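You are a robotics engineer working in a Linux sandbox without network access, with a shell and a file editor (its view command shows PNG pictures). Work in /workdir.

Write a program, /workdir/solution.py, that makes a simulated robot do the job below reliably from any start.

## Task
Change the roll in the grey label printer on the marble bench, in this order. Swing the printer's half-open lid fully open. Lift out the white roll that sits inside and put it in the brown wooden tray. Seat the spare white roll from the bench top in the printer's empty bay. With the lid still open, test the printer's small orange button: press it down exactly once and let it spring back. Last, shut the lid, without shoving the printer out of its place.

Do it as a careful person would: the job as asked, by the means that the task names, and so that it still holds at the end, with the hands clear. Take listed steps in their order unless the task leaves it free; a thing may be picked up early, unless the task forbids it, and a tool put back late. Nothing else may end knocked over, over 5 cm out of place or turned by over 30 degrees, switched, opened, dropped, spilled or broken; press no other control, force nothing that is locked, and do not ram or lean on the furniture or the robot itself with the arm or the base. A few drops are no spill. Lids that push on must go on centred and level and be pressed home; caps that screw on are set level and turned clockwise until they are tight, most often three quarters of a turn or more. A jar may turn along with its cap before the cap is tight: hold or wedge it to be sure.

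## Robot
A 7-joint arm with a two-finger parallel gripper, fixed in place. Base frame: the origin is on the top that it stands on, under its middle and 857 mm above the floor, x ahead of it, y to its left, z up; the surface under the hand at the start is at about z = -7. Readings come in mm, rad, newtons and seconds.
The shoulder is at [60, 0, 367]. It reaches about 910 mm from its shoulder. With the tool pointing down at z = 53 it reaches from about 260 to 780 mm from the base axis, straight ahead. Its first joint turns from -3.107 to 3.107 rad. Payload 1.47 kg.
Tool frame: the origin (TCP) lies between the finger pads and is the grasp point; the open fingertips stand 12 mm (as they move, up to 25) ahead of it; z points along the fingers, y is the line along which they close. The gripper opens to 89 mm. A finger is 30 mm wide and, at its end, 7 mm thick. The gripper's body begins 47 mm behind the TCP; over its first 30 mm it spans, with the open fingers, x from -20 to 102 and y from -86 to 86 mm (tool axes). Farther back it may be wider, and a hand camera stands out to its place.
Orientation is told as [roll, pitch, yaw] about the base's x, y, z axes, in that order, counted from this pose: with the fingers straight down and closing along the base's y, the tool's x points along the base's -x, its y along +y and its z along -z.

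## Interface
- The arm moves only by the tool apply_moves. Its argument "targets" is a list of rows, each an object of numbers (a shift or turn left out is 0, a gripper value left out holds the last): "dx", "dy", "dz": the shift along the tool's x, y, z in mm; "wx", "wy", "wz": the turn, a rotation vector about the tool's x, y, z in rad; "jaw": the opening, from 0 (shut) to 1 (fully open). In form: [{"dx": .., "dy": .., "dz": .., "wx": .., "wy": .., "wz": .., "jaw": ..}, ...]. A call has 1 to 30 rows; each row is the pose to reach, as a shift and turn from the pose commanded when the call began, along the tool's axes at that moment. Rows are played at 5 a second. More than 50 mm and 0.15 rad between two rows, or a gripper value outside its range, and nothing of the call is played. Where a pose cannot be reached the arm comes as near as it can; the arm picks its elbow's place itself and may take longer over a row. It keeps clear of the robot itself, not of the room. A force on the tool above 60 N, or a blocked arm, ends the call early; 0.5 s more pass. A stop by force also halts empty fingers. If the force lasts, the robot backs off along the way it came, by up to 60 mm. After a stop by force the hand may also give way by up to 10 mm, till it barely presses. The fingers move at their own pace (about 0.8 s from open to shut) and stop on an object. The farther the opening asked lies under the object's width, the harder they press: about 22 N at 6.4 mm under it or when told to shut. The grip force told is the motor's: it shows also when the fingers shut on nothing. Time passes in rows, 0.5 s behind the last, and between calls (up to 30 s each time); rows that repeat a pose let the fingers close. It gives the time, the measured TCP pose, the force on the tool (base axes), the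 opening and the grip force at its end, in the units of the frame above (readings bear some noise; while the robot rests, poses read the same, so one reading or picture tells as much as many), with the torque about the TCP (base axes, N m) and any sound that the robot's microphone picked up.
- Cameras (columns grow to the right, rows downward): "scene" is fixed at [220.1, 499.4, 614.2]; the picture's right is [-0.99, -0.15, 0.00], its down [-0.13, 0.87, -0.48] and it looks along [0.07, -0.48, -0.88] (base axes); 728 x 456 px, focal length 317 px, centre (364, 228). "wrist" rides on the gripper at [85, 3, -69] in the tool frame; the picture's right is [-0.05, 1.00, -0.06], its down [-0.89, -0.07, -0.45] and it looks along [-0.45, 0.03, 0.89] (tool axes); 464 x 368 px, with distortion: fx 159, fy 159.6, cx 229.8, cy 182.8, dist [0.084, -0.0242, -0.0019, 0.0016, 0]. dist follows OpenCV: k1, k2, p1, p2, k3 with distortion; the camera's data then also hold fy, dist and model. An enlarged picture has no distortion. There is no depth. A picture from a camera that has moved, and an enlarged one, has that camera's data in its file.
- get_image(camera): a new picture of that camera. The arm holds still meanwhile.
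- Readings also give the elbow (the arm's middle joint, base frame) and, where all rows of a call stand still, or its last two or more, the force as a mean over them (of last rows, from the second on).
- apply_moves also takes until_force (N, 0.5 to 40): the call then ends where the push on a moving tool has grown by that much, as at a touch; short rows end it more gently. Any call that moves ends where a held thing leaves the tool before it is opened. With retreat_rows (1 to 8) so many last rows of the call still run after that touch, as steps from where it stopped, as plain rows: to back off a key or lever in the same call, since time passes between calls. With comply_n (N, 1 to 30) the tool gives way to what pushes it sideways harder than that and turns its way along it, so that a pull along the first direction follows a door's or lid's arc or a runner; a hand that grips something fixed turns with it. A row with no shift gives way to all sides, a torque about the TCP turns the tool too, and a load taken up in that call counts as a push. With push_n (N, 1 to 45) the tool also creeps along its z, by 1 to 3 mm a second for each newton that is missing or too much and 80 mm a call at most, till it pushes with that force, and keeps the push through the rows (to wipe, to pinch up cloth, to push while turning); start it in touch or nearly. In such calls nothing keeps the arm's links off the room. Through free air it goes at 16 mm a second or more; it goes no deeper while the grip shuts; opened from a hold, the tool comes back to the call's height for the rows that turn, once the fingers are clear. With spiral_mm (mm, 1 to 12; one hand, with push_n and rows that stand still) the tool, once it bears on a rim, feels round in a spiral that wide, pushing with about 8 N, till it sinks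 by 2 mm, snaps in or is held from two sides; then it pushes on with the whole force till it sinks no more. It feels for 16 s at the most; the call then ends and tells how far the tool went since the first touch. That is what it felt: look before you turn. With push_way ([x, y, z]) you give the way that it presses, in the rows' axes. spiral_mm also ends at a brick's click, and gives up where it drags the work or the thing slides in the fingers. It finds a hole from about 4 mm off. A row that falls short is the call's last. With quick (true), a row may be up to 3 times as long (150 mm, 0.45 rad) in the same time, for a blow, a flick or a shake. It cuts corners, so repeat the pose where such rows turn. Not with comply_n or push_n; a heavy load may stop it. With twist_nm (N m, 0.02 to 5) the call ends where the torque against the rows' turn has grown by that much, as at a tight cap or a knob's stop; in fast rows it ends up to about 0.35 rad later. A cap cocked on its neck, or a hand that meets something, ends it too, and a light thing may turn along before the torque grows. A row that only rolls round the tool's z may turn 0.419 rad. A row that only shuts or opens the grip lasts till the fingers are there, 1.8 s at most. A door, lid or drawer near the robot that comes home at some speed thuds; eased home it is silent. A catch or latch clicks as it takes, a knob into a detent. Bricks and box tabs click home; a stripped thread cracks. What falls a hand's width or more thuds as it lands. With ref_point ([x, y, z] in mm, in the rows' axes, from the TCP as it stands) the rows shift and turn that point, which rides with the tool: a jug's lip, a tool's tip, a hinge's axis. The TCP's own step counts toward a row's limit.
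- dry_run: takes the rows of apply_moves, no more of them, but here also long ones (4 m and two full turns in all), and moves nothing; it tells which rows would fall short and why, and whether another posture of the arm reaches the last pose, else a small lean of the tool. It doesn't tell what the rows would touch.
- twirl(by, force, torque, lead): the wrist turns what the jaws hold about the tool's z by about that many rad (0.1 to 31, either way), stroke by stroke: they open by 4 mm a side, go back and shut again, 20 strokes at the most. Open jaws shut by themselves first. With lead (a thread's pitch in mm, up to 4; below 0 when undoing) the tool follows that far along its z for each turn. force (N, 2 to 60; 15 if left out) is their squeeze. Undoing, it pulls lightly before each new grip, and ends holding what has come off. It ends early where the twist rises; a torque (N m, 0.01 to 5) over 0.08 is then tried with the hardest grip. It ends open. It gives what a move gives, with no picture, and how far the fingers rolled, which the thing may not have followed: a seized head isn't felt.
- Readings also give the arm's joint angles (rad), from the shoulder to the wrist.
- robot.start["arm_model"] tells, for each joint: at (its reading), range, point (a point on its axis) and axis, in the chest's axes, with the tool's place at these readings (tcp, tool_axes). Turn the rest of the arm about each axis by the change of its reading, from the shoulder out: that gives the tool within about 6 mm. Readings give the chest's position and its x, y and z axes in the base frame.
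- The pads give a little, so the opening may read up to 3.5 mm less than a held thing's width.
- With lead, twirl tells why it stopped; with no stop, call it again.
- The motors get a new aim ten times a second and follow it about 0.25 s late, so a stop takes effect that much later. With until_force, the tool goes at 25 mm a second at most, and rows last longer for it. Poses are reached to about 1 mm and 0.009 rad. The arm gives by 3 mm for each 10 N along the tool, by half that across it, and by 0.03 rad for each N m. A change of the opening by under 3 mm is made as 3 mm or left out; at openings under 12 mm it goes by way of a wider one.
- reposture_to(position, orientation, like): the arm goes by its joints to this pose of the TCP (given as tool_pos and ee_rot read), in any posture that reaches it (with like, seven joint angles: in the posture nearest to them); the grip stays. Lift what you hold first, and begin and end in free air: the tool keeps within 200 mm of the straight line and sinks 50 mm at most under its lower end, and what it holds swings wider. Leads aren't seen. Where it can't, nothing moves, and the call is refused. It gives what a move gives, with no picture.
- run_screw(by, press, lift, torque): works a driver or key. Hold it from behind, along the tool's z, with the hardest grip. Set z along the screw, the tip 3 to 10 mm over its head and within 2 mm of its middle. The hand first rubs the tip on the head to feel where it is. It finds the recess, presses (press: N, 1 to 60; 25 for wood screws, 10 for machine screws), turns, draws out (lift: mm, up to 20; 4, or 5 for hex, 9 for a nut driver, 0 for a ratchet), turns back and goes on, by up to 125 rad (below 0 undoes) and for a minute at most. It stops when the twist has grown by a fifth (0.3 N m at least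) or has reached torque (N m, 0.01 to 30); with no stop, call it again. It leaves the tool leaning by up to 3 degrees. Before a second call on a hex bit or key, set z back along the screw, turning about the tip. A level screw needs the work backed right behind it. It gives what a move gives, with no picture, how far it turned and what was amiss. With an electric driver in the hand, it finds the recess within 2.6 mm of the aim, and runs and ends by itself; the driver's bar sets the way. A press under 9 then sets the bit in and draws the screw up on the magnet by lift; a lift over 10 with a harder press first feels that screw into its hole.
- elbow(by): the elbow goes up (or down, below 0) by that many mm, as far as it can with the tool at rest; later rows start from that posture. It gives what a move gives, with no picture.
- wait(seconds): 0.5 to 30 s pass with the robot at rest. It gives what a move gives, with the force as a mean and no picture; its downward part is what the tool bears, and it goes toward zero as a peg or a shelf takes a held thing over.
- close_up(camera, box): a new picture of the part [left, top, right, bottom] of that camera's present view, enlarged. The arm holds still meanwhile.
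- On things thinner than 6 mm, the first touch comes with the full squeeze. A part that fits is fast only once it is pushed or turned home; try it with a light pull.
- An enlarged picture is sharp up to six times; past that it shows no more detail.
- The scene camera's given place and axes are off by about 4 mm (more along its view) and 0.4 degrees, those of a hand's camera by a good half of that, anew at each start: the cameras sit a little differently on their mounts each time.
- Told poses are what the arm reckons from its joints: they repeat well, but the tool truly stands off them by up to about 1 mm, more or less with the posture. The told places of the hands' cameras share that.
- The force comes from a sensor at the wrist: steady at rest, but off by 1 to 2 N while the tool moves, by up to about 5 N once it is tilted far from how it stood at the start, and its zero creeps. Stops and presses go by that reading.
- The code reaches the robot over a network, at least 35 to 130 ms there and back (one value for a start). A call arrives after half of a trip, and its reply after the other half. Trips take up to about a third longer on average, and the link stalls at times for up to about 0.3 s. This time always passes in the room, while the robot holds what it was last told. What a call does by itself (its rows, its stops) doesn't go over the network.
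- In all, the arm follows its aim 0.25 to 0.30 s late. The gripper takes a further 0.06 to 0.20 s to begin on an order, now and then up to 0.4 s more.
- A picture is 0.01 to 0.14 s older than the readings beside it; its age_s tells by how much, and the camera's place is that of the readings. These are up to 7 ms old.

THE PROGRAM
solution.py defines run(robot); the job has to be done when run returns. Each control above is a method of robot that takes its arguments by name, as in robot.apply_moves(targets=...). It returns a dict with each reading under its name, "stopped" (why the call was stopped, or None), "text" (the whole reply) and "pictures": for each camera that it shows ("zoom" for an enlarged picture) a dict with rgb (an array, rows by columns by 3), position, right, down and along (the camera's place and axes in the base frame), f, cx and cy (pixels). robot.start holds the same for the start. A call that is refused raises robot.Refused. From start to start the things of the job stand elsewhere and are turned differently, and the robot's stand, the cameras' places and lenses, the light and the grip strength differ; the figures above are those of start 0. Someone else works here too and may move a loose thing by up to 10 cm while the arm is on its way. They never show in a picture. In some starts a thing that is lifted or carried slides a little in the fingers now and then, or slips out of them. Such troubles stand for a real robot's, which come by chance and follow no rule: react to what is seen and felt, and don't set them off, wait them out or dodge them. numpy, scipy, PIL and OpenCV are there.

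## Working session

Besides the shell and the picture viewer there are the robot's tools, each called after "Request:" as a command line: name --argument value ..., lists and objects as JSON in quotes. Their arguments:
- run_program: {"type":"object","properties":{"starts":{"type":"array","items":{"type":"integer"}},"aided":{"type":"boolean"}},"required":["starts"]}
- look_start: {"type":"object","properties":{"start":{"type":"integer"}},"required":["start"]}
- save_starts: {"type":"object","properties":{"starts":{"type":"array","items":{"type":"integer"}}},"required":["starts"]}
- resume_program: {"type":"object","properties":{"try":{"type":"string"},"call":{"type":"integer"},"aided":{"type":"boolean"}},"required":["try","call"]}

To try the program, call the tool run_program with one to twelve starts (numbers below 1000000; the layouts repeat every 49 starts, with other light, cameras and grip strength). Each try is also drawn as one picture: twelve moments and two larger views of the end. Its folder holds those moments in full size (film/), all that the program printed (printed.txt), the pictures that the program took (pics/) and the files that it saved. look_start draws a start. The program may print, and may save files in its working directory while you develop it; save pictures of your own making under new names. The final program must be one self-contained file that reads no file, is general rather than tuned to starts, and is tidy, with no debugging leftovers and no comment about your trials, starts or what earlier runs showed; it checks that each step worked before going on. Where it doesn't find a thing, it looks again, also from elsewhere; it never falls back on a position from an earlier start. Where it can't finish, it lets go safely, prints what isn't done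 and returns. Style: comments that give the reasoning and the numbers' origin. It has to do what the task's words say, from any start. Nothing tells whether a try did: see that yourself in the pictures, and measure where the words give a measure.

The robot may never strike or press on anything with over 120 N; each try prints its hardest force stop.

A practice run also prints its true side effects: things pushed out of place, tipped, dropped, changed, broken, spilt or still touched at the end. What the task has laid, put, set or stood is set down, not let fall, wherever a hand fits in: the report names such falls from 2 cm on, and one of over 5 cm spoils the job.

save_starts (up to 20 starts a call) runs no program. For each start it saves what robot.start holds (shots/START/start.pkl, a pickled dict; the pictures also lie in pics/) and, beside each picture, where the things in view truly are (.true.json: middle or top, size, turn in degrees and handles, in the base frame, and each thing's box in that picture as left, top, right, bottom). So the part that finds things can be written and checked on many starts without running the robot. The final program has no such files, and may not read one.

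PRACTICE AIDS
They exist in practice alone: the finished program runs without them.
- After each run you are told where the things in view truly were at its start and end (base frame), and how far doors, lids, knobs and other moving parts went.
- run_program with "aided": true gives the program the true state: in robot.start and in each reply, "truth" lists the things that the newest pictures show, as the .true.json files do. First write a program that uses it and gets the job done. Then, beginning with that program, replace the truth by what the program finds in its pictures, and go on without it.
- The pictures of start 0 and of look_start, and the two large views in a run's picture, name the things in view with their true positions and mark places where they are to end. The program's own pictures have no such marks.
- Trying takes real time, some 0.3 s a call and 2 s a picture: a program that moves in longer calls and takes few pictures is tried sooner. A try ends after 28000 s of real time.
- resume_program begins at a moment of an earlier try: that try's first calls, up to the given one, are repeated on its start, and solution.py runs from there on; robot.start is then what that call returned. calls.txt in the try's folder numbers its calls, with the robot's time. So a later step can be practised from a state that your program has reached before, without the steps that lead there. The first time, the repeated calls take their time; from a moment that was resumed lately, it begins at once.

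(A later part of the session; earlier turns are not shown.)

View /workdir/pics/s1.png

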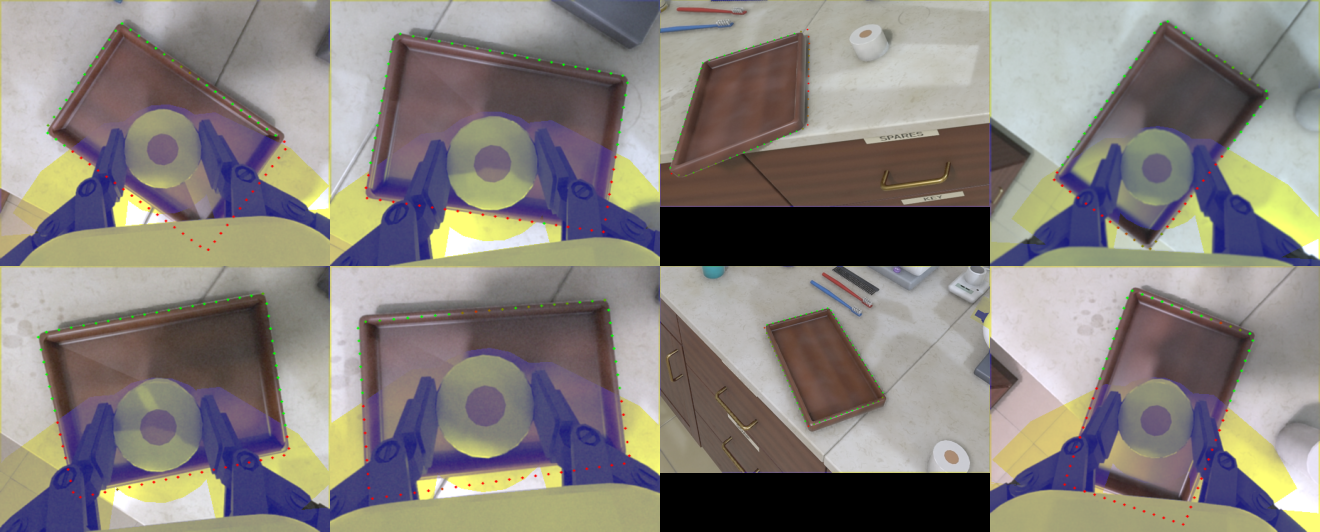

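```bash
cd /workdir && wc -l src/*.py && cat src/a_head.py src/b_arm.py
```

```text
  132 src/a_head.py
   93 src/aided.py
  202 src/b_arm.py
  192 src/c_eyes.py
   61 src/d_shapes.py
   75 src/e_look.py
  480 src/f_job.py
   87 src/z_debug.py
 1322 total
"""Change the roll in the label printer, test its button and shut its lid.

Units are mm, rad and N. The printer's frame has its origin on the bench under
the middle of the lid's hinge, x along the hinge, y toward the front and z up.
A hand pose is (x, y, z, heading, tilt): the fingers close along a level line
and lean from straight down toward the heading by the tilt, the camera on top.
"""
import collections
import functools
import itertools

import cv2
import numpy as np
from scipy import ndimage
from scipy.spatial.transform import Rotation

DEG = np.pi / 180
UP = np.array([0.0, 0.0, 1.0])

# The printer's shape, measured in close-ups; boxes are (low corner, high corner).
BODY = ((-60, 0, 4), (60, 131, 100))
FOOT = ((-59, 0, 4), (59, 191, 22))
BAY = ((-55, 6, 26), (55, 106, 100))
SEAT = np.array([0.0, 56.0, 26.0])        # middle of the bay's floor
DISPLAY = ((-9.5, 131, 65), (46, 131, 84.5))
BUTTON = np.array([-36.0, 137.0, 75.0])   # middle of its face; it slides along -y
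BUTTON_RADIUS, BUTTON_TRAVEL = 8.5, 3.0
HINGE = np.array([0.0, 0.0, 102.0])
LID = ((-59, 1, 0), (59, 111, 12))        # counted from the hinge, with the lid shut
TAB = ((-15, 109, 2), (15, 124, 8))
LID_STOP = 105 * DEG
ROLL_RADIUS, ROLL_HEIGHT, CORE_RADIUS = 30.0, 50.0, 12.0
TRAY_FLOOR, TRAY_RIM, TRAY_WALL = 6.0, 25.0, 12.0
TRAY_HALF = (128.0, 85.0)                 # a first guess, as trays differ by some percent
BENCH_HEIGHT = -5.0                       # likewise: the robot stands on the bench, give or take

# The printer stands with its back to a wall with sockets, under a loaded shelf
# whose front edge is about over the hinge (printer's frame).
WALL = ((-2000, -600, 0), (2000, -165, 2000))
SHELF = ((-2000, -600, 455), (2000, -12, 483))
GOODS = ((-2000, -600, 483), (2000, -50, 610))
BENCH = ((-2000, -600, -100), (2000, 2000, 0))
CLUTTER_HEIGHT = 88.0  # the small bottles are the tallest loose things near the printer
# The robot's own stand and first link (base frame), as the scene camera shows them.
PLATE = ((-140, -132, 75), (140, 220, 100))
POLE = ((-142, 128, 100), (-70, 200, 1500))
COLUMN = ((-5, -65, 100), (125, 65, 330))

FULL_GAP = 89.0
FINGERS_DOWN = np.diag([-1.0, 1.0, -1.0])  # the tool's axes where ee_rot reads zero
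# The two edges of the shut fingertips in the tool's frame: 30 wide, 25 ahead.
UPPER_TIP = np.array([15.0, 0.0, 25.0])
LOWER_TIP = np.array([-15.0, 0.0, 25.0])


class Trouble(Exception):
    """A step did not go as it should."""


# ---------------------------------------------------------------- geometry

def turn(axis, angle):
    """The matrix of a turn about 'x', 'y' or 'z'."""
    return cv2.Rodrigues(np.eye(3)['xyz'.index(axis)] * angle)[0]


def wrap(angle):
    return (angle + np.pi) % (2 * np.pi) - np.pi


def unit(v):
    return v / np.linalg.norm(v, axis=-1, keepdims=True)


def level(heading):
    return np.array([np.cos(heading), np.sin(heading), 0.0])


def corners(box):
    return np.array(list(itertools.product(*zip(*box))), float)


def ring(count):
    """Level unit vectors all round."""
    return np.array([level(a) for a in np.arange(count) * 2 * np.pi / count])


class Frame:
    """A place and a set of axes, given in the base frame."""

    def __init__(self, origin=(0, 0, 0), yaw=0.0, axes=None):
        self.origin = np.array(origin, float)
        self.yaw = yaw
        self.axes = turn('z', yaw) if axes is None else axes

    def to_base(self, points):
        return self.origin + np.asarray(points, float) @ self.axes.T

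    def to_local(self, points):
        return (np.asarray(points, float) - self.origin) @ self.axes


def lid_frame(printer, angle):
    return Frame(printer.to_base(HINGE), axes=printer.axes @ turn('x', angle))


def hand_frame(pose):
    axes = turn('z', pose[3]) @ turn('y', -pose[4]) @ np.diag([1.0, -1.0, -1.0])
    return Frame(pose[:3], axes=axes)


def hand_pose(place, heading, tilt, tool_point=(0, 0, 0)):
    """The pose that brings a point of the tool to a place."""
    pose = np.array([0, 0, 0, heading, tilt], float)
    pose[:3] = place - hand_frame(pose).to_base(tool_point)
    return pose


def finger_length(gap):
    """The fingers swing on 55 mm links, from 12 mm ahead of the TCP when open to 25 when shut."""
    return np.sqrt(55 ** 2 - (gap / 2 - 9) ** 2) - 30


def shifted(pose, shift):
    return pose + np.r_[shift, 0, 0]


def box_distance(points, frame, box):
    local = frame.to_local(points)
    return np.linalg.norm(local - np.clip(local, *box), axis=-1)


# ---------------------------------------------------------------- the arm

# Two postures with the hand in front of the printer; joint 1 counts from the hand's
# azimuth. With the elbow out, the hand gets close to the base without a singularity.
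ELBOW_UP = (0.8, 0.35, -0.55, 2.2, -1.3, 0.9, 2.3)
ELBOW_OUT = (1.1, 0.6, -0.95, 2.3, -1.3, 0.5, 2.1)


def rows_through(poses, step):
    """Cut a chain of poses into rows under the robot's limit of 0.15 rad."""
    rows = []
    for a, b in zip(poses, poses[1:]):
        way = np.r_[(b - a)[:3], wrap((b - a)[3:])]
        count = int(np.ceil(max(np.linalg.norm(way[:3]) / step, np.linalg.norm(way[3:]) / 0.13) - 1e-6))
        rows += [a + way * (k + 1) / count for k in range(count)]
    return rows or [poses[-1]]


def hand_balls(gap):
    """Balls (x, y, z, radius) in the tool's frame that cover the hand."""
    tip = finger_length(gap)
    side = [(8, gap / 2 + 4, tip - 6, 8), (-8, gap / 2 + 4, tip - 6, 8),      # fingertip
            (0, gap / 2 + 2, tip - 26, 15), (0, gap / 2 + 18, tip - 56, 17),  # finger
            (0, gap / 4 + 50, -62, 16), (0, 30, -70, 26), (0, 16, -115, 40)]  # knuckle, body
    middle = [(88, 0, -72, 28), (55, 0, -105, 20),                            # camera, stalk
              (-32, 0, -92, 22), (-32, 0, -115, 22), (0, 0, -165, 56), (0, 0, -240, 50)]
    return np.array(side + [(x, -y, z, r) for x, y, z, r in side] + middle, float)


class Chain:
    """The arm's kinematics, to foresee where its links go."""

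    def __init__(self, start):
        model, chest = start['arm_model'], np.array(start['chest position'])
        self.rest = np.array(model['at'])
        self.low, self.high = np.array(model['range']).T
        self.points = np.array(model['point']) + chest
        self.axes = unit(np.array(model['axis']))
        self.tool = Frame(model['tcp'] + chest, axes=np.array(model['tool_axes']).T)
        self.shoulder = self.points[1]

    def forward(self, joints):
        """The tool's frame, and a point and the direction of each joint's axis."""
        turns = Rotation.from_rotvec(self.axes * (joints - self.rest)[:, None]).as_matrix()
        rot, shift, points, axes = np.eye(3), np.zeros(3), [], []
        for point, axis, own in zip(self.points, self.axes, turns):
            points.append(rot @ point + shift)
            axes.append(rot @ axis)
            shift = shift + rot @ (point - own @ point)
            rot = rot @ own
        tool = Frame(rot @ self.tool.origin + shift, axes=rot @ self.tool.axes)
        return tool, np.array(points), np.array(axes)

    def follow(self, joints, goal, rounds=3):
        """Go to a nearby tool frame with the least joint motion, as the robot does.

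        Gives the joints and their freedom: 0 at a singular posture or a miss.
        """
        lever = 300.0  # mm that count as much as a radian
        for _ in range(rounds):
            tool, points, axes = self.forward(joints)
            miss = np.r_[(goal.origin - tool.origin) / lever,
                         np.cross(tool.axes.T, goal.axes.T).sum(0) / 2]
            slope = np.vstack([np.cross(axes, tool.origin - points).T / lever, axes.T])
            joints = joints + slope.T @ np.linalg.solve(slope @ slope.T + 1e-3 * np.eye(6), miss)
        return joints, np.linalg.svd(slope)[1][-1] * (lever * np.linalg.norm(miss) < 1.5)

    def balls(self, joints, hand):
        """Balls that cover elbow and forearm, which sticks out 133 mm beside the wrist, and the hand's."""
        tool, points, axes = self.forward(joints)
        elbow, wrist, ahead, side = points[3], points[5], axes[4], -axes[5]
        links = [(*wrist, 48), (*(wrist + 85 * side), 48), (*(wrist + 80 * side - 70 * ahead), 45),
                 (*(wrist + 40 * side - 140 * ahead), 50), (*(wrist - 210 * ahead), 50),
                 (*(wrist - 280 * ahead), 55), (*elbow, 80)]
        return np.array(links), np.c_[tool.to_base(hand[:, :3]), hand[:, 3]]

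    def azimuth(self, place):
        return np.arctan2(place[1] - self.shoulder[1], place[0] - self.shoulder[0])

    def posture(self, pose, elbow):
        """Joints for a pose that heads to the right of the arm, nearest to ELBOW_UP or ELBOW_OUT."""
        return self.follow(elbow + np.eye(7)[0] * self.azimuth(pose), hand_frame(pose), 15)[0]

    def track(self, joints, poses, last=None):
        """The joints and their freedom along a chain of poses, then straight on to the last joints."""
        for pose in rows_through(poses, 35.0):
            joints, freedom = self.follow(joints, hand_frame(pose))
            yield joints, freedom
        if last is not None:
            yield from ((between, 1.0) for between in np.linspace(joints, last, 15))

    def strain(self, track, solids, gap, bound=np.inf):
        """How near a track comes to singular postures, joint ends and solids.

        Gives 0 for an easy one and over 1 for one that is too tight; stops counting at bound.
        """
        easy = np.array([0.25, 0.4, 50, 20])  # freedom, rad to a joint's end, mm round arm and hand
        tight = np.array([0.1, 0.04, 12, 3])
        hand, least, cost = hand_balls(gap), easy, 0.0
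        for joints, freedom in track:
            room = [min((box_distance(balls[:, :3], *solid) - balls[:, 3]).min() for solid in solids)
                    for balls in self.balls(joints, hand)]
            least = np.minimum(least, [freedom, np.minimum(joints - self.low, self.high - joints).min(), *room])
            cost = (((easy - least) / (easy - tight)) ** 3).sum()
            if cost > bound:
                break
        return cost


class Arm:
    """Moves the hand to poses in the base frame and keeps the latest readings."""

    def __init__(self, robot):
        self.robot = robot
        self.chain = Chain(robot.start)
        self.clicks, self.gap_asked, self.blocked = 0, FULL_GAP, False
        self._read(robot.start)
        self._adopt_measured()

    def _read(self, reply):
        axes = Rotation.from_euler('xyz', reply['ee_rot']).as_matrix() @ FINGERS_DOWN
        self.tool = Frame(reply['tool_pos'], axes=axes)
        self.joints = np.array(reply['joint angles'])
        self.force = np.array(reply.get('mean force', reply['contact_force']))
        self.gap = reply['finger_gap']
        self.clicks += str(reply.get('heard', '')).count('click')
        self.blocked |= 'blocked' in (reply.get('stopped') or '')

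    @property
    def holding(self):
        return self.gap_asked == 0 and ROLL_HEIGHT - 6 < self.gap < 2 * ROLL_RADIUS + 5

    def _adopt_measured(self):
        """After a stop, the robot counts its rows from about where the tool is."""
        axes = self.tool.axes
        self.aim = self.tool
        self.pose = np.r_[self.tool.origin, np.arctan2(axes[0, 1], -axes[1, 1]),
                          np.arctan2(axes[2, 0], -axes[2, 2])]

    def play(self, poses, gap=None, **options):
        """Play poses as rows. Tells whether the touch asked for ended them."""
        self.gap_asked = self.gap_asked if gap is None else gap
        for first in range(0, len(poses), 22):  # 22 rows stay under half a turn
            part, rows = poses[first:first + 22], []
            for frame in map(hand_frame, part):
                spin = Rotation.from_matrix(self.aim.axes.T @ frame.axes).as_rotvec()
                values = np.r_[self.aim.to_local(frame.origin), spin].tolist()
                rows.append(dict(zip(('dx', 'dy', 'dz', 'wx', 'wy', 'wz'), values)))
                if gap is not None:
                    rows[-1]['jaw'] = gap / FULL_GAP
            reply = self.robot.apply_moves(targets=rows, **options)
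            self._read(reply)
            if reply['stopped'] or 'out of reach' in reply['text']:
                self._adopt_measured()
                if 'as much as was asked' in (reply['stopped'] or ''):
                    return True
                raise Trouble(reply['stopped'] or 'a pose was out of reach')
            self.pose, self.aim = part[-1], hand_frame(part[-1])
        return False

    def move(self, *poses, step=35.0, gap=None):
        """Go through free air; step is the length of a row, a fifth of the speed."""
        self.play(rows_through([self.pose, *poses], step), gap)
        # Unloaded, the tool stands at its aim: that wears off what a stop left over.
        slack = Rotation.from_matrix(self.tool.axes @ self.aim.axes.T).as_rotvec()
        self.aim = Frame((self.aim.origin + self.tool.origin) / 2,
                         axes=Rotation.from_rotvec(slack / 2).as_matrix() @ self.aim.axes)

    def feel(self, *poses, force, step=4.0):
        """Go slowly until the push on the tool has grown by force; tells if it did."""
        return self.play(rows_through([self.pose, *poses], step), until_force=force)

    def drag(self, shift, force):
        """Go sideways while pressing along the fingers."""
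        self.play([self.pose] * 5 + rows_through([self.pose, shifted(self.pose, shift)], 2.0), push_n=force)
        self._adopt_measured()

    def rest(self):
        """Let the arm settle and give the force, which is steady only at rest."""
        self._read(self.robot.wait(seconds=0.5))
        return self.force

    def nudge(self, shift):
        """Make a small step and give the force after it."""
        self.play([shifted(self.pose, shift)])
        return self.rest()

    def set_gap(self, gap):
        self.play([self.pose] * 3, gap)

    def take_posture(self, pose, elbow=ELBOW_UP):
        """Go to a pose by the joints, which also undoes the elbow's drift."""
        joints = self.chain.posture(pose, elbow)
        if np.abs(joints - self.joints).max() > 0.2:
            angles = Rotation.from_matrix(hand_frame(pose).axes @ FINGERS_DOWN).as_euler('xyz')
            reply = self.robot.reposture_to(position=pose[:3].tolist(), orientation=angles.tolist(),
                                            like=joints.tolist())
            self._read(reply)
            self._adopt_measured()
            if reply['stopped']:
                raise Trouble(reply['stopped'])
        self.move(pose)
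```

```bash
cd /workdir && cat src/f_job.py
```

```text
# ---------------------------------------------------------------- the job

# A way to hold a roll: the hand's tilt as it takes the roll and as it stands it
# down, and where the roll's middle then is in the tool's frame.
Grip = collections.namedtuple('Grip', 'tilt_taking tilt_leaving middle')
# For the bay. With less tilt the camera meets the open lid, with much more the
# gripper's body meets the front wall; the knuckles allow no deeper hold.
LEANING = Grip(33 * DEG, 33 * DEG, (-14, 0, 30))
# For a roll close to the printer or the robot's stand, where that grip has no room.
BACKWARD = Grip(-20 * DEG, -20 * DEG, (8, 0, 26))
FAR_BACKWARD = Grip(-35 * DEG, -35 * DEG, (10, 0, 28))

BAY_GAP, BENCH_GAP, TAB_GAP, BUTTON_GAP = 70.0, 78.0, 48.0, 43.0
TRAVEL_HEIGHT = 190.0   # a carried roll then clears the printer by 3 cm
HOVER = 45.0            # the last look is taken this far over a grip
# Radii of a search: a camera's error, a move of 10 cm by someone else, the whole bench.
NEAR, DRIFT, FAR = 35.0, 130.0, 700.0
# From these places (printer's frame) the wrist camera overlooks the bench.
LOOKOUTS = ((-60, 240, 320), (130, 340, 300))
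ATTEMPTS = 6


class Job:
    """The steps. Each starts by looking how things stand, so it can be tried again."""

    def __init__(self, robot):
        self.arm = Arm(robot)
        self.eyes = Eyes(robot, self.arm)
        self.room = self.printer = self.lid = self.tray = None
        self.rolls = {}                 # 'old' and 'spare': where each was last known to be
        self.held = self.grip = None    # which of them was picked up, and how
        self.found = self.pressed = self.latched = False

    # ---- places

    def at(self, place, tilt, tool_point=(0, 0, 0)):
        """The pose that faces the printer with a point of the tool at a place in its frame."""
        return hand_pose(self.printer.to_base(place), self.printer.yaw - np.pi / 2, tilt, tool_point)

    def on_lid(self, angle, place, tilt, tool_point):
        """The same for a place on the lid, with the lid at this angle."""
        return self.at(HINGE + turn('x', angle) @ place, tilt, tool_point)

    def front(self):
        """All ways start here, where the wrist camera sees the printer's top and front."""
        return self.at((-10, 225, TRAVEL_HEIGHT), 48 * DEG)

    def seat_pose(self):
        return self.at(SEAT + UP * ROLL_HEIGHT / 2, LEANING.tilt_leaving, LEANING.middle)

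    def over(self, pose):
        return np.r_[pose[:2], max(pose[2], self.printer.origin[2] + TRAVEL_HEIGHT), pose[3:]]

    def solids(self):
        return ([(Frame(), box) for box in (PLATE, POLE, COLUMN)]
                + [(self.room, box) for box in (WALL, SHELF, GOODS, BENCH)]
                + [(self.printer, box) for box in (BODY, FOOT)]
                + [(lid_frame(self.printer, self.lid), box) for box in (LID, TAB)])

    def in_bay(self, roll):
        return box_distance(roll[:3], self.printer, BAY) == 0

    def in_tray(self, roll):
        return self.tray is not None and bool(
            (np.abs(Frame(self.tray[:3], self.tray[3]).to_local(roll[:3])[:2]) < self.tray[4:] - TRAY_WALL).all())

    def floor(self, place):
        """The point under a place that a roll would rest on."""
        x, y, _ = self.printer.to_local(place[:3])
        heights = [top for box, top in ((BAY, SEAT[2]), (BODY, BODY[1][2]), (FOOT, FOOT[1][2]))
                   if box_distance((x, y, box[0][2]), Frame(), box) == 0]
        return self.printer.to_base((x, y, heights[0] if heights else TRAY_FLOOR * self.in_tray(place)))

    # ---- ways

    def leave_shelf(self):
        """Come out far enough from the shelf for the hand to spin round, by the easiest way."""
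        arm, chain = self.arm, self.arm.chain
        gates = [self.room.to_base((x, y, 350)) for x in (-200, -70, 60) for y in (190, 260)]
        poses = [np.r_[gate, arm.pose[3] + chain.azimuth(gate) - chain.azimuth(arm.pose) + spin, 0]
                 for gate in gates for spin in (0, -0.4, 0.4)]
        last, solids = chain.posture(self.front(), ELBOW_UP), self.solids()
        costs = [chain.strain(chain.track(arm.joints, [arm.pose, pose], last), solids, FULL_GAP) for pose in poses]
        arm.move(poses[np.argmin(costs)])

    def go_front(self):
        """Draw back from wherever the hand is, and go to the front pose."""
        arm = self.arm
        if np.linalg.norm((arm.pose - self.front())[:3]) > 25:
            # A leaning hand may be under the lid; a steep one may be in the bay.
            back = shifted(arm.pose, -40 * arm.tool.axes[:, 2] * (arm.pose[4] > 40 * DEG))
            arm.move(back, self.over(back), step=20)
        arm.move(self.front(), gap=None if arm.holding else FULL_GAP)
        arm.take_posture(self.front())

    def go_over(self, choices, gap=None):
        """Take the easiest of the choices (penalty, poses, ...) and go over its first pose."""
        arm, solids, least, best = self.arm, self.solids(), np.inf, None
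        for elbow, detour in ((ELBOW_UP, 0), (ELBOW_OUT, 0.3)):
            joints = arm.chain.posture(self.front(), elbow)
            for penalty, poses, *rest in sorted(choices, key=lambda choice: choice[0]):
                bound = min(least - penalty - detour, 1)
                track = arm.chain.track(joints, [self.front(), self.over(poses[0]), *poses])
                strain = arm.chain.strain(track, solids, BENCH_GAP, bound)
                if strain < bound:
                    least, best = strain + penalty + detour, (elbow, poses, *rest)
        if best is None:
            raise Trouble('the hand cannot get there')
        arm.take_posture(self.front(), best[0])
        self.hover(best[1][0], gap)
        return best[1:]

    def headings(self, place):
        """(penalty, heading) all round; the wrist is most at ease 60 degrees right of the arm."""
        return [(abs(off) / 600, self.arm.chain.azimuth(place) - (60 + off) * DEG) for off in range(-160, 161, 20)]

    def hover(self, pose, gap=None):
        """Go to just over a pose, by way of the travel height unless the hand is there already."""
        if np.linalg.norm((self.arm.pose - pose)[:2]) > 5:
            self.arm.move(self.over(pose), gap=gap)
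        self.arm.move(shifted(pose, UP * HOVER), step=20)

    # ---- looking

    def search(self, name, look, radii):
        """Call look(camera, radius) at the front, then at the lookouts, until it finds the thing."""
        for lookout in (None, *LOOKOUTS):
            self.go_front()
            if lookout:
                self.arm.move(self.at(lookout, 0))
            for radius, camera in itertools.product(radii, ('scene', 'wrist')):
                values = look(camera, radius)
                if values is not None:
                    if lookout:
                        self.go_front()
                    return values
        raise Trouble(f'the {name} is not in sight')

    def keep_printer(self, values):
        self.printer, self.lid = Frame(values[:3], values[3]), values[4]

    def check_printer(self):
        """Measure the printer's place and its lid's angle from the front."""
        self.go_front()
        guesses = [(*self.printer.origin, self.printer.yaw + off, angle)
                   for off in (0, -0.3, 0.3) for angle in np.linspace(0, LID_STOP, 5)]
        for camera in ('wrist', 'scene'):
            values = self.eyes.find(PRINTER, camera, guesses, DRIFT)
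            if values is not None:
                self.keep_printer(values)
                if camera == 'wrist':
                    return
        raise Trouble('the printer is not where it was')

    def find_tray(self):
        guesses = [(0, 0, self.printer.origin[2], yaw, *TRAY_HALF) for yaw in np.arange(0, 180, 15) * DEG]
        self.tray = self.search('tray', lambda camera, radius: self.eyes.find(TRAY, camera, guesses, radius), [1000])

    def see_roll(self, name, camera, radius):
        """Look for a roll round its last place, on the bench and on the printer."""
        def plausible(roll):
            apart = all(np.linalg.norm(roll[:2] - other[:2]) > 50 for key, other in self.rolls.items() if key != name)
            return apart and abs(roll[2] - self.floor(roll)[2] - ROLL_HEIGHT / 2) < 13

        x, y = self.rolls.get(name, self.front())[:2]
        guesses = [(x, y, self.printer.origin[2] + height + ROLL_HEIGHT / 2) for height in (0, SEAT[2], BODY[1][2])]
        return self.eyes.find(KNOWN_ROLL if radius == NEAR else STANDING_ROLL, camera, guesses, radius, plausible)

    def look_down_at(self, name):
        """Measure the place of a roll that is right under the hand."""
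        roll = self.see_roll(name, 'wrist', NEAR)
        if roll is None:
            raise Trouble(f'the {name} roll is not where it was')
        self.rolls[name] = roll
        return roll

    def find_roll(self, name):
        radii = (NEAR, DRIFT, FAR) if name in self.rolls else (FAR,)
        self.rolls[name] = self.search(f'{name} roll', functools.partial(self.see_roll, name), radii)

    # ---- handling rolls

    def centre_in_bay(self, name):
        """Look into the bay and, if need be, slide the roll to its middle, where the fingers fit round it."""
        arm = self.arm
        for _ in range(4):
            self.hover(self.seat_pose(), BAY_GAP)
            off = (self.printer.to_local(self.look_down_at(name)) - SEAT) * (1, 1, 0)
            if abs(off[0]) < 4.5 and abs(off[1]) < 9:
                return
            # Pressed on its trailing half, the roll doesn't tip.
            pose = self.at(SEAT + off + 12 * unit(off) + UP * ROLL_HEIGHT, LEANING.tilt_taking, LOWER_TIP)
            arm.set_gap(0)
            arm.move(shifted(pose, UP * HOVER), shifted(pose, UP * 8), step=12)
            if arm.feel(shifted(pose, -UP * 6), force=2, step=2):
                arm.drag(-self.printer.axes @ (off + 3 * unit(off)), 2.5)  # 3 mm go into the arm's give
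            self.check_printer()
        raise Trouble(f'the {name} roll sits off the middle of the bay')

    def ways_to_take(self, roll):
        """Choices for a roll on the bench. One under the robot's plate is drawn out before it is lifted."""
        picture, balls = self.eyes.wide('scene'), hand_balls(BENCH_GAP)
        for grip, detour in ((LEANING, 0), (BACKWARD, 0.6), (FAR_BACKWARD, 1.0)):
            for penalty, heading in self.headings(roll):
                pose = hand_pose(roll, heading, grip.tilt_taking, grip.middle)
                # What hangs lower than the small things round it should have bare marble under it.
                for ball, radius in zip(hand_frame(pose).to_base(balls[:, :3]), balls[:, 3]):
                    spot = np.r_[ball[:2], self.printer.origin[2]]
                    if ball[2] - radius < spot[2] + CLUTTER_HEIGHT and not picture.bare(spot, radius + 5):
                        penalty += 0.08
                for length in (0, 30, 60):
                    out = -np.sign(grip.tilt_taking) * level(heading) * length
                    if box_distance((*(roll + out)[:2], PLATE[0][2]), Frame(), PLATE) > ROLL_RADIUS + 15:
                        yield penalty + detour + length / 400, [shifted(pose, out), pose], grip
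                        break

    def pick_up(self, name):
        arm = self.arm
        if self.in_bay(self.rolls[name]):
            grip, gap, out, heading = LEANING, BAY_GAP, np.zeros(3), self.seat_pose()[3]
            self.centre_in_bay(name)
            # The fingers have 5 mm to the roll and as much to the walls: share what it is off.
            roll = self.printer.to_base(self.printer.to_local(self.rolls[name]) * (0.5, 1, 1))
        else:
            (entry, pose), grip = self.go_over(list(self.ways_to_take(self.rolls[name])), BENCH_GAP)
            gap, out, heading = BENCH_GAP, (entry - pose)[:3], pose[3]
            roll = self.look_down_at(name)
        pose = hand_pose(self.floor(roll) + UP * ROLL_HEIGHT / 2, heading, grip.tilt_taking, grip.middle)
        balls = hand_balls(gap)
        if (box_distance(hand_frame(pose).to_base(balls[:, :3]), Frame(), PLATE) < balls[:, 3] + 2).any():
            raise Trouble(f"the {name} roll is too far under the robot's plate")
        arm.move(shifted(pose, out + UP * 28), step=15)
        try:
            if arm.feel(shifted(pose, out), pose, force=4) and np.linalg.norm((arm.pose - pose)[:3]) > 5:
                raise Trouble('the fingers met something on their way to the roll')
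            arm.set_gap(0)
            if not arm.holding:
                arm.set_gap(gap)
                raise Trouble('the fingers missed the roll')
            self.held, self.grip = name, grip
        finally:
            if out.any():
                arm.move(shifted(arm.pose, UP * 4), shifted(pose, out + UP * (arm.pose[2] - pose[2] + 8)), step=12)

    def note_loss(self):
        """If the roll has slipped out, it is to be looked for under the hand."""
        if self.held and not self.arm.holding:
            self.rolls[self.held] = self.floor(self.arm.tool.origin) + UP * ROLL_HEIGHT / 2
            self.held = None

    def fetch(self, name, is_home):
        """Bring a roll to the front in the grip that fits the bay; gives False if it is home already."""
        for _ in range(3):
            if not self.arm.holding:
                self.find_roll(name)
                if is_home(self.rolls[name]):
                    return False
                self.pick_up(name)
            self.go_front()
            if self.grip is LEANING:
                return True
            self.put_aside()
        raise Trouble(f'there is no room for a good grip on the {name} roll')

    def ways_to_stand(self, floor, extra):
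        """Choices for standing the held roll on a place."""
        return [(extra + penalty, [hand_pose(floor + UP * ROLL_HEIGHT / 2, heading, self.grip.tilt_leaving, self.grip.middle)])
                for penalty, heading in self.headings(floor)]

    def set_down(self, pose, gap):
        """Lower the roll until it stands, let go and draw the fingers off it."""
        arm = self.arm
        arm.move(shifted(pose, UP * 25), step=12)
        # A roll that slid by over 14 mm would have left the pads: that is no floor.
        if not arm.feel(shifted(pose, -UP * 10), force=3) or arm.pose[2] > pose[2] + 14:
            raise Trouble('the roll met no floor where one should be')
        arm.set_gap(gap)
        name, self.held = self.held, None
        self.rolls[name] = hand_frame(pose).to_base(self.grip.middle)
        arm.move(shifted(pose, UP * HOVER), step=12)

    def put_aside(self):
        """Stand the held roll on a bare patch of the bench in front of the printer."""
        self.go_front()
        pictures = [self.eyes.wide(camera) for camera in ('scene', 'wrist')]
        choices = []
        for x, y in itertools.product(range(-160, 121, 40), range(270, 391, 40)):
            spot = self.printer.to_base((x, y, 0))
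            if any(picture.bare(spot, 60) for picture in pictures):
                choices += self.ways_to_stand(spot, np.hypot(x + 40, y - 290) / 500)
        (pose,), = self.go_over(choices)
        self.set_down(pose, BENCH_GAP)

    # ---- handling the lid

    def swing_lid(self, goal):
        """Pinch the lid's tab by its sides and turn the hand about the hinge.

        The printer slides at 1 to 3 N, hardly more than the lid takes, so a mere
        push could shove it; held like this, the lid keeps the hinge in its place.
        """
        arm = self.arm
        self.go_front()
        # The tilt stays between 50 and 90 degrees, to keep the wrist off the shelf and the bench.
        angles = np.linspace(self.lid, goal, int(abs(goal - self.lid) / (40 * DEG)) + 2)
        for first, last in zip(angles, angles[1:]):
            lean = max(first, last) + 50 * DEG
            # The fingers' lower corner stays 3 mm off the lid's edge, just behind the tab.
            arc, clear = ([self.on_lid(angle, (0, radius, 8), lean - angle, LOWER_TIP)
                           for angle in np.linspace(first, last, 10)] for radius in (114, 145))
            arm.move(shifted(clear[0], -40 * hand_frame(clear[0]).axes[:, 2]), clear[0], step=25, gap=TAB_GAP)
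            if arm.feel(arc[0], force=3) and np.linalg.norm((arm.pose - arc[0])[:3]) > 4:
                raise Trouble("the fingers met something on their way to the lid's tab")
            try:
                arm.set_gap(0)
                if abs(arm.gap - 2 * TAB[1][0]) > 5:
                    raise Trouble("the fingers missed the lid's tab")
                arm.move(*arc, step=10)
            finally:
                arm.set_gap(TAB_GAP)
            arm.move(clear[-1], step=15)
        self.check_printer()

    # ---- the steps

    def find_printer(self):
        arm = self.arm
        guesses = [(0, 0, BENCH_HEIGHT, yaw, 45 * DEG) for yaw in np.arange(0, 360, 15) * DEG]
        for camera in ('scene', 'wrist'):
            # With its back to the wall, the printer has the robot on its front side.
            values = self.eyes.find(PRINTER, camera, guesses, 850, lambda v: v[:3] @ level(v[3] + np.pi / 2) < -150)
            if values is not None:
                break
        else:
            arm.move(np.r_[turn('z', 0.4) @ arm.pose[:3], arm.pose[3:] + (0.4, 0)])
            raise Trouble('the printer is not in sight')
        self.keep_printer(values)
        self.room = self.printer
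        if self.room.to_local(arm.pose[:3])[1] < 150:
            self.leave_shelf()
        arm.take_posture(self.front())
        self.eyes.calibrate()
        self.check_printer()
        self.room, self.found = self.printer, True

    def open_lid(self):
        self.swing_lid(LID_STOP + 1.5 * DEG)
        if self.lid < LID_STOP - 4 * DEG:
            raise Trouble('the lid is not fully open')

    def remove_roll(self):
        self.rolls.setdefault('old', self.printer.to_base(SEAT + UP * ROLL_HEIGHT / 2))
        if 'spare' not in self.rolls:  # the rolls look alike, so they are told apart by their places
            self.find_roll('spare')
        self.find_tray()
        if not self.fetch('old', self.in_tray):
            return
        tray = Frame(self.tray[:3], self.tray[3])
        inward = -level(self.arm.chain.azimuth(self.tray) - tray.yaw)[:2]
        leeway = self.tray[4:] - TRAY_WALL - ROLL_RADIUS - 15
        choices = []
        for pull in (0, 35, 90):  # the middle of a far tray is at the edge of the arm's reach
            choices += self.ways_to_stand(tray.to_base((*np.clip(pull * inward, -leeway, leeway), TRAY_FLOOR)), pull / 500)
        (pose,), = self.go_over(choices)
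        seen = self.eyes.find(KNOWN_TRAY, 'wrist', [self.tray], DRIFT)
        if seen is None or np.linalg.norm(seen[:3] - tray.origin) > NEAR:
            raise Trouble('the tray is not where it was')
        self.tray = seen
        self.set_down(shifted(pose, seen[:3] - tray.origin), BENCH_GAP)
        if not self.in_tray(self.look_down_at('old')):
            raise Trouble('the old roll is not in the tray')

    def seat_spare(self):
        if self.fetch('spare', self.in_bay):
            self.check_printer()
            self.hover(self.seat_pose())
            self.set_down(self.seat_pose(), BAY_GAP)
        self.centre_in_bay('spare')

    def press_button(self):
        """Press the button with one finger while the other backs the wall from inside the bay."""
        arm = self.arm
        if self.pressed:
            return
        self.check_printer()
        # The jaws meet midway between that wall and the button pushed home, 9 mm off the side wall.
        pinched = BUTTON[1] - BUTTON_TRAVEL - BAY[1][1]
        place = self.printer.to_base((BUTTON[0] + 5, BAY[1][1] + pinched / 2, BUTTON[2] - 2))
        pose = hand_pose(place, self.printer.yaw, 0, (0, 0, LOWER_TIP[2]))
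        upright = self.at((-10, 200, TRAVEL_HEIGHT), 0)  # spun while it leans, the wrist would pass a singularity
        arm.move(upright)
        self.hover(pose, BUTTON_GAP)
        clicks = arm.clicks
        try:
            if arm.feel(pose, force=3):
                raise Trouble('the fingers met something on their way to the button')
            arm.set_gap(pinched - 6)
            self.pressed = abs(arm.gap - pinched) < 1.5
        finally:
            arm.set_gap(BUTTON_GAP)
            self.pressed |= arm.clicks > clicks
            arm.move(shifted(pose, UP * HOVER), step=12)
            arm.move(self.over(pose), upright)
        if not self.pressed:
            raise Trouble('the button did not go down')

    def shut_lid(self):
        """Swing the lid most of the way, then push its tab down with the shut fingertips until it clicks."""
        arm, tilt = self.arm, 38 * DEG  # the fingers' ends then clear the lid's edge behind the tab
        self.check_printer()
        if self.lid > 45 * DEG:
            self.swing_lid(35 * DEG)
            if self.lid > 45 * DEG:
                raise Trouble('the lid did not come forward')
        angles = np.linspace(self.lid + 8 * DEG, 4.5 * DEG, 10)  # it meets its latch at 2.6 degrees
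        arc = [self.on_lid(angle, (0, 118, TAB[1][2]), tilt, LOWER_TIP) for angle in angles]
        arm.move(self.on_lid(angles[0], (0, 165, 20), tilt, LOWER_TIP), gap=0)
        arm.move(arc[0], step=15)
        if arm.feel(*arc, force=5, step=5) and arm.pose[2] > arc[-1][2] + 4:
            raise Trouble('something holds the lid up')
        # The latch takes up to 42 N. A step adds 5 N at most, and the robot stops at 60.
        clicks = arm.clicks
        for _ in range(26):
            latched = arm.clicks > clicks  # one step more then takes it home
            if np.linalg.norm(arm.nudge(-2 * UP)) > 53 or latched:
                break
        self.latched |= arm.clicks > clicks
        self.check_printer()
        self.latched &= self.lid < 4 * DEG
        if not self.latched:
            raise Trouble('the lid did not latch')

    # ---- trying and giving up

    def attempt(self, step, times=ATTEMPTS):
        """Try a step, with a fresh look at the printer after each trouble; tells if it got done."""
        for number in range(times):
            if self.arm.blocked:  # more tries would only lean on the same thing again
                break
            try:
                if number and self.found:
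                    self.check_printer()
                step()
                return True
            except (Trouble, self.arm.robot.Refused) as trouble:
                print(f'{step.__name__}: {trouble}')
                self.note_loss()
        return False

    def lower_and_open(self):
        if self.arm.feel(shifted(self.arm.pose, -UP * TRAVEL_HEIGHT), force=3):
            self.arm.set_gap(BAY_GAP)
            self.arm.move(shifted(self.arm.pose, -HOVER * self.arm.tool.axes[:, 2]), step=12)

    def let_go(self):
        """Stand a held roll down, right under the hand if nowhere else, and draw back."""
        if self.arm.holding:
            self.attempt(self.put_aside, 1)
        if self.arm.holding:
            self.arm.blocked = False
            self.attempt(self.lower_and_open, 1)
        elif self.found:
            self.attempt(self.go_front, 1)


def run(robot):
    job = Job(robot)
    steps = [(job.find_printer, 'finding the printer'),
             (job.open_lid, 'opening the lid'),
             (job.remove_roll, 'putting the old roll in the tray'),
             (job.seat_spare, 'seating the spare roll'),
             (job.press_button, 'testing the button'),
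             (job.shut_lid, 'shutting the lid')]
    while steps and job.attempt(steps[0][0]):
        steps.pop(0)
    if steps:
        job.let_go()
        print('Not done: ' + ', '.join(words for _, words in steps) + '.')
    else:
        print('The roll is changed, the button tested and the lid shut.')
```

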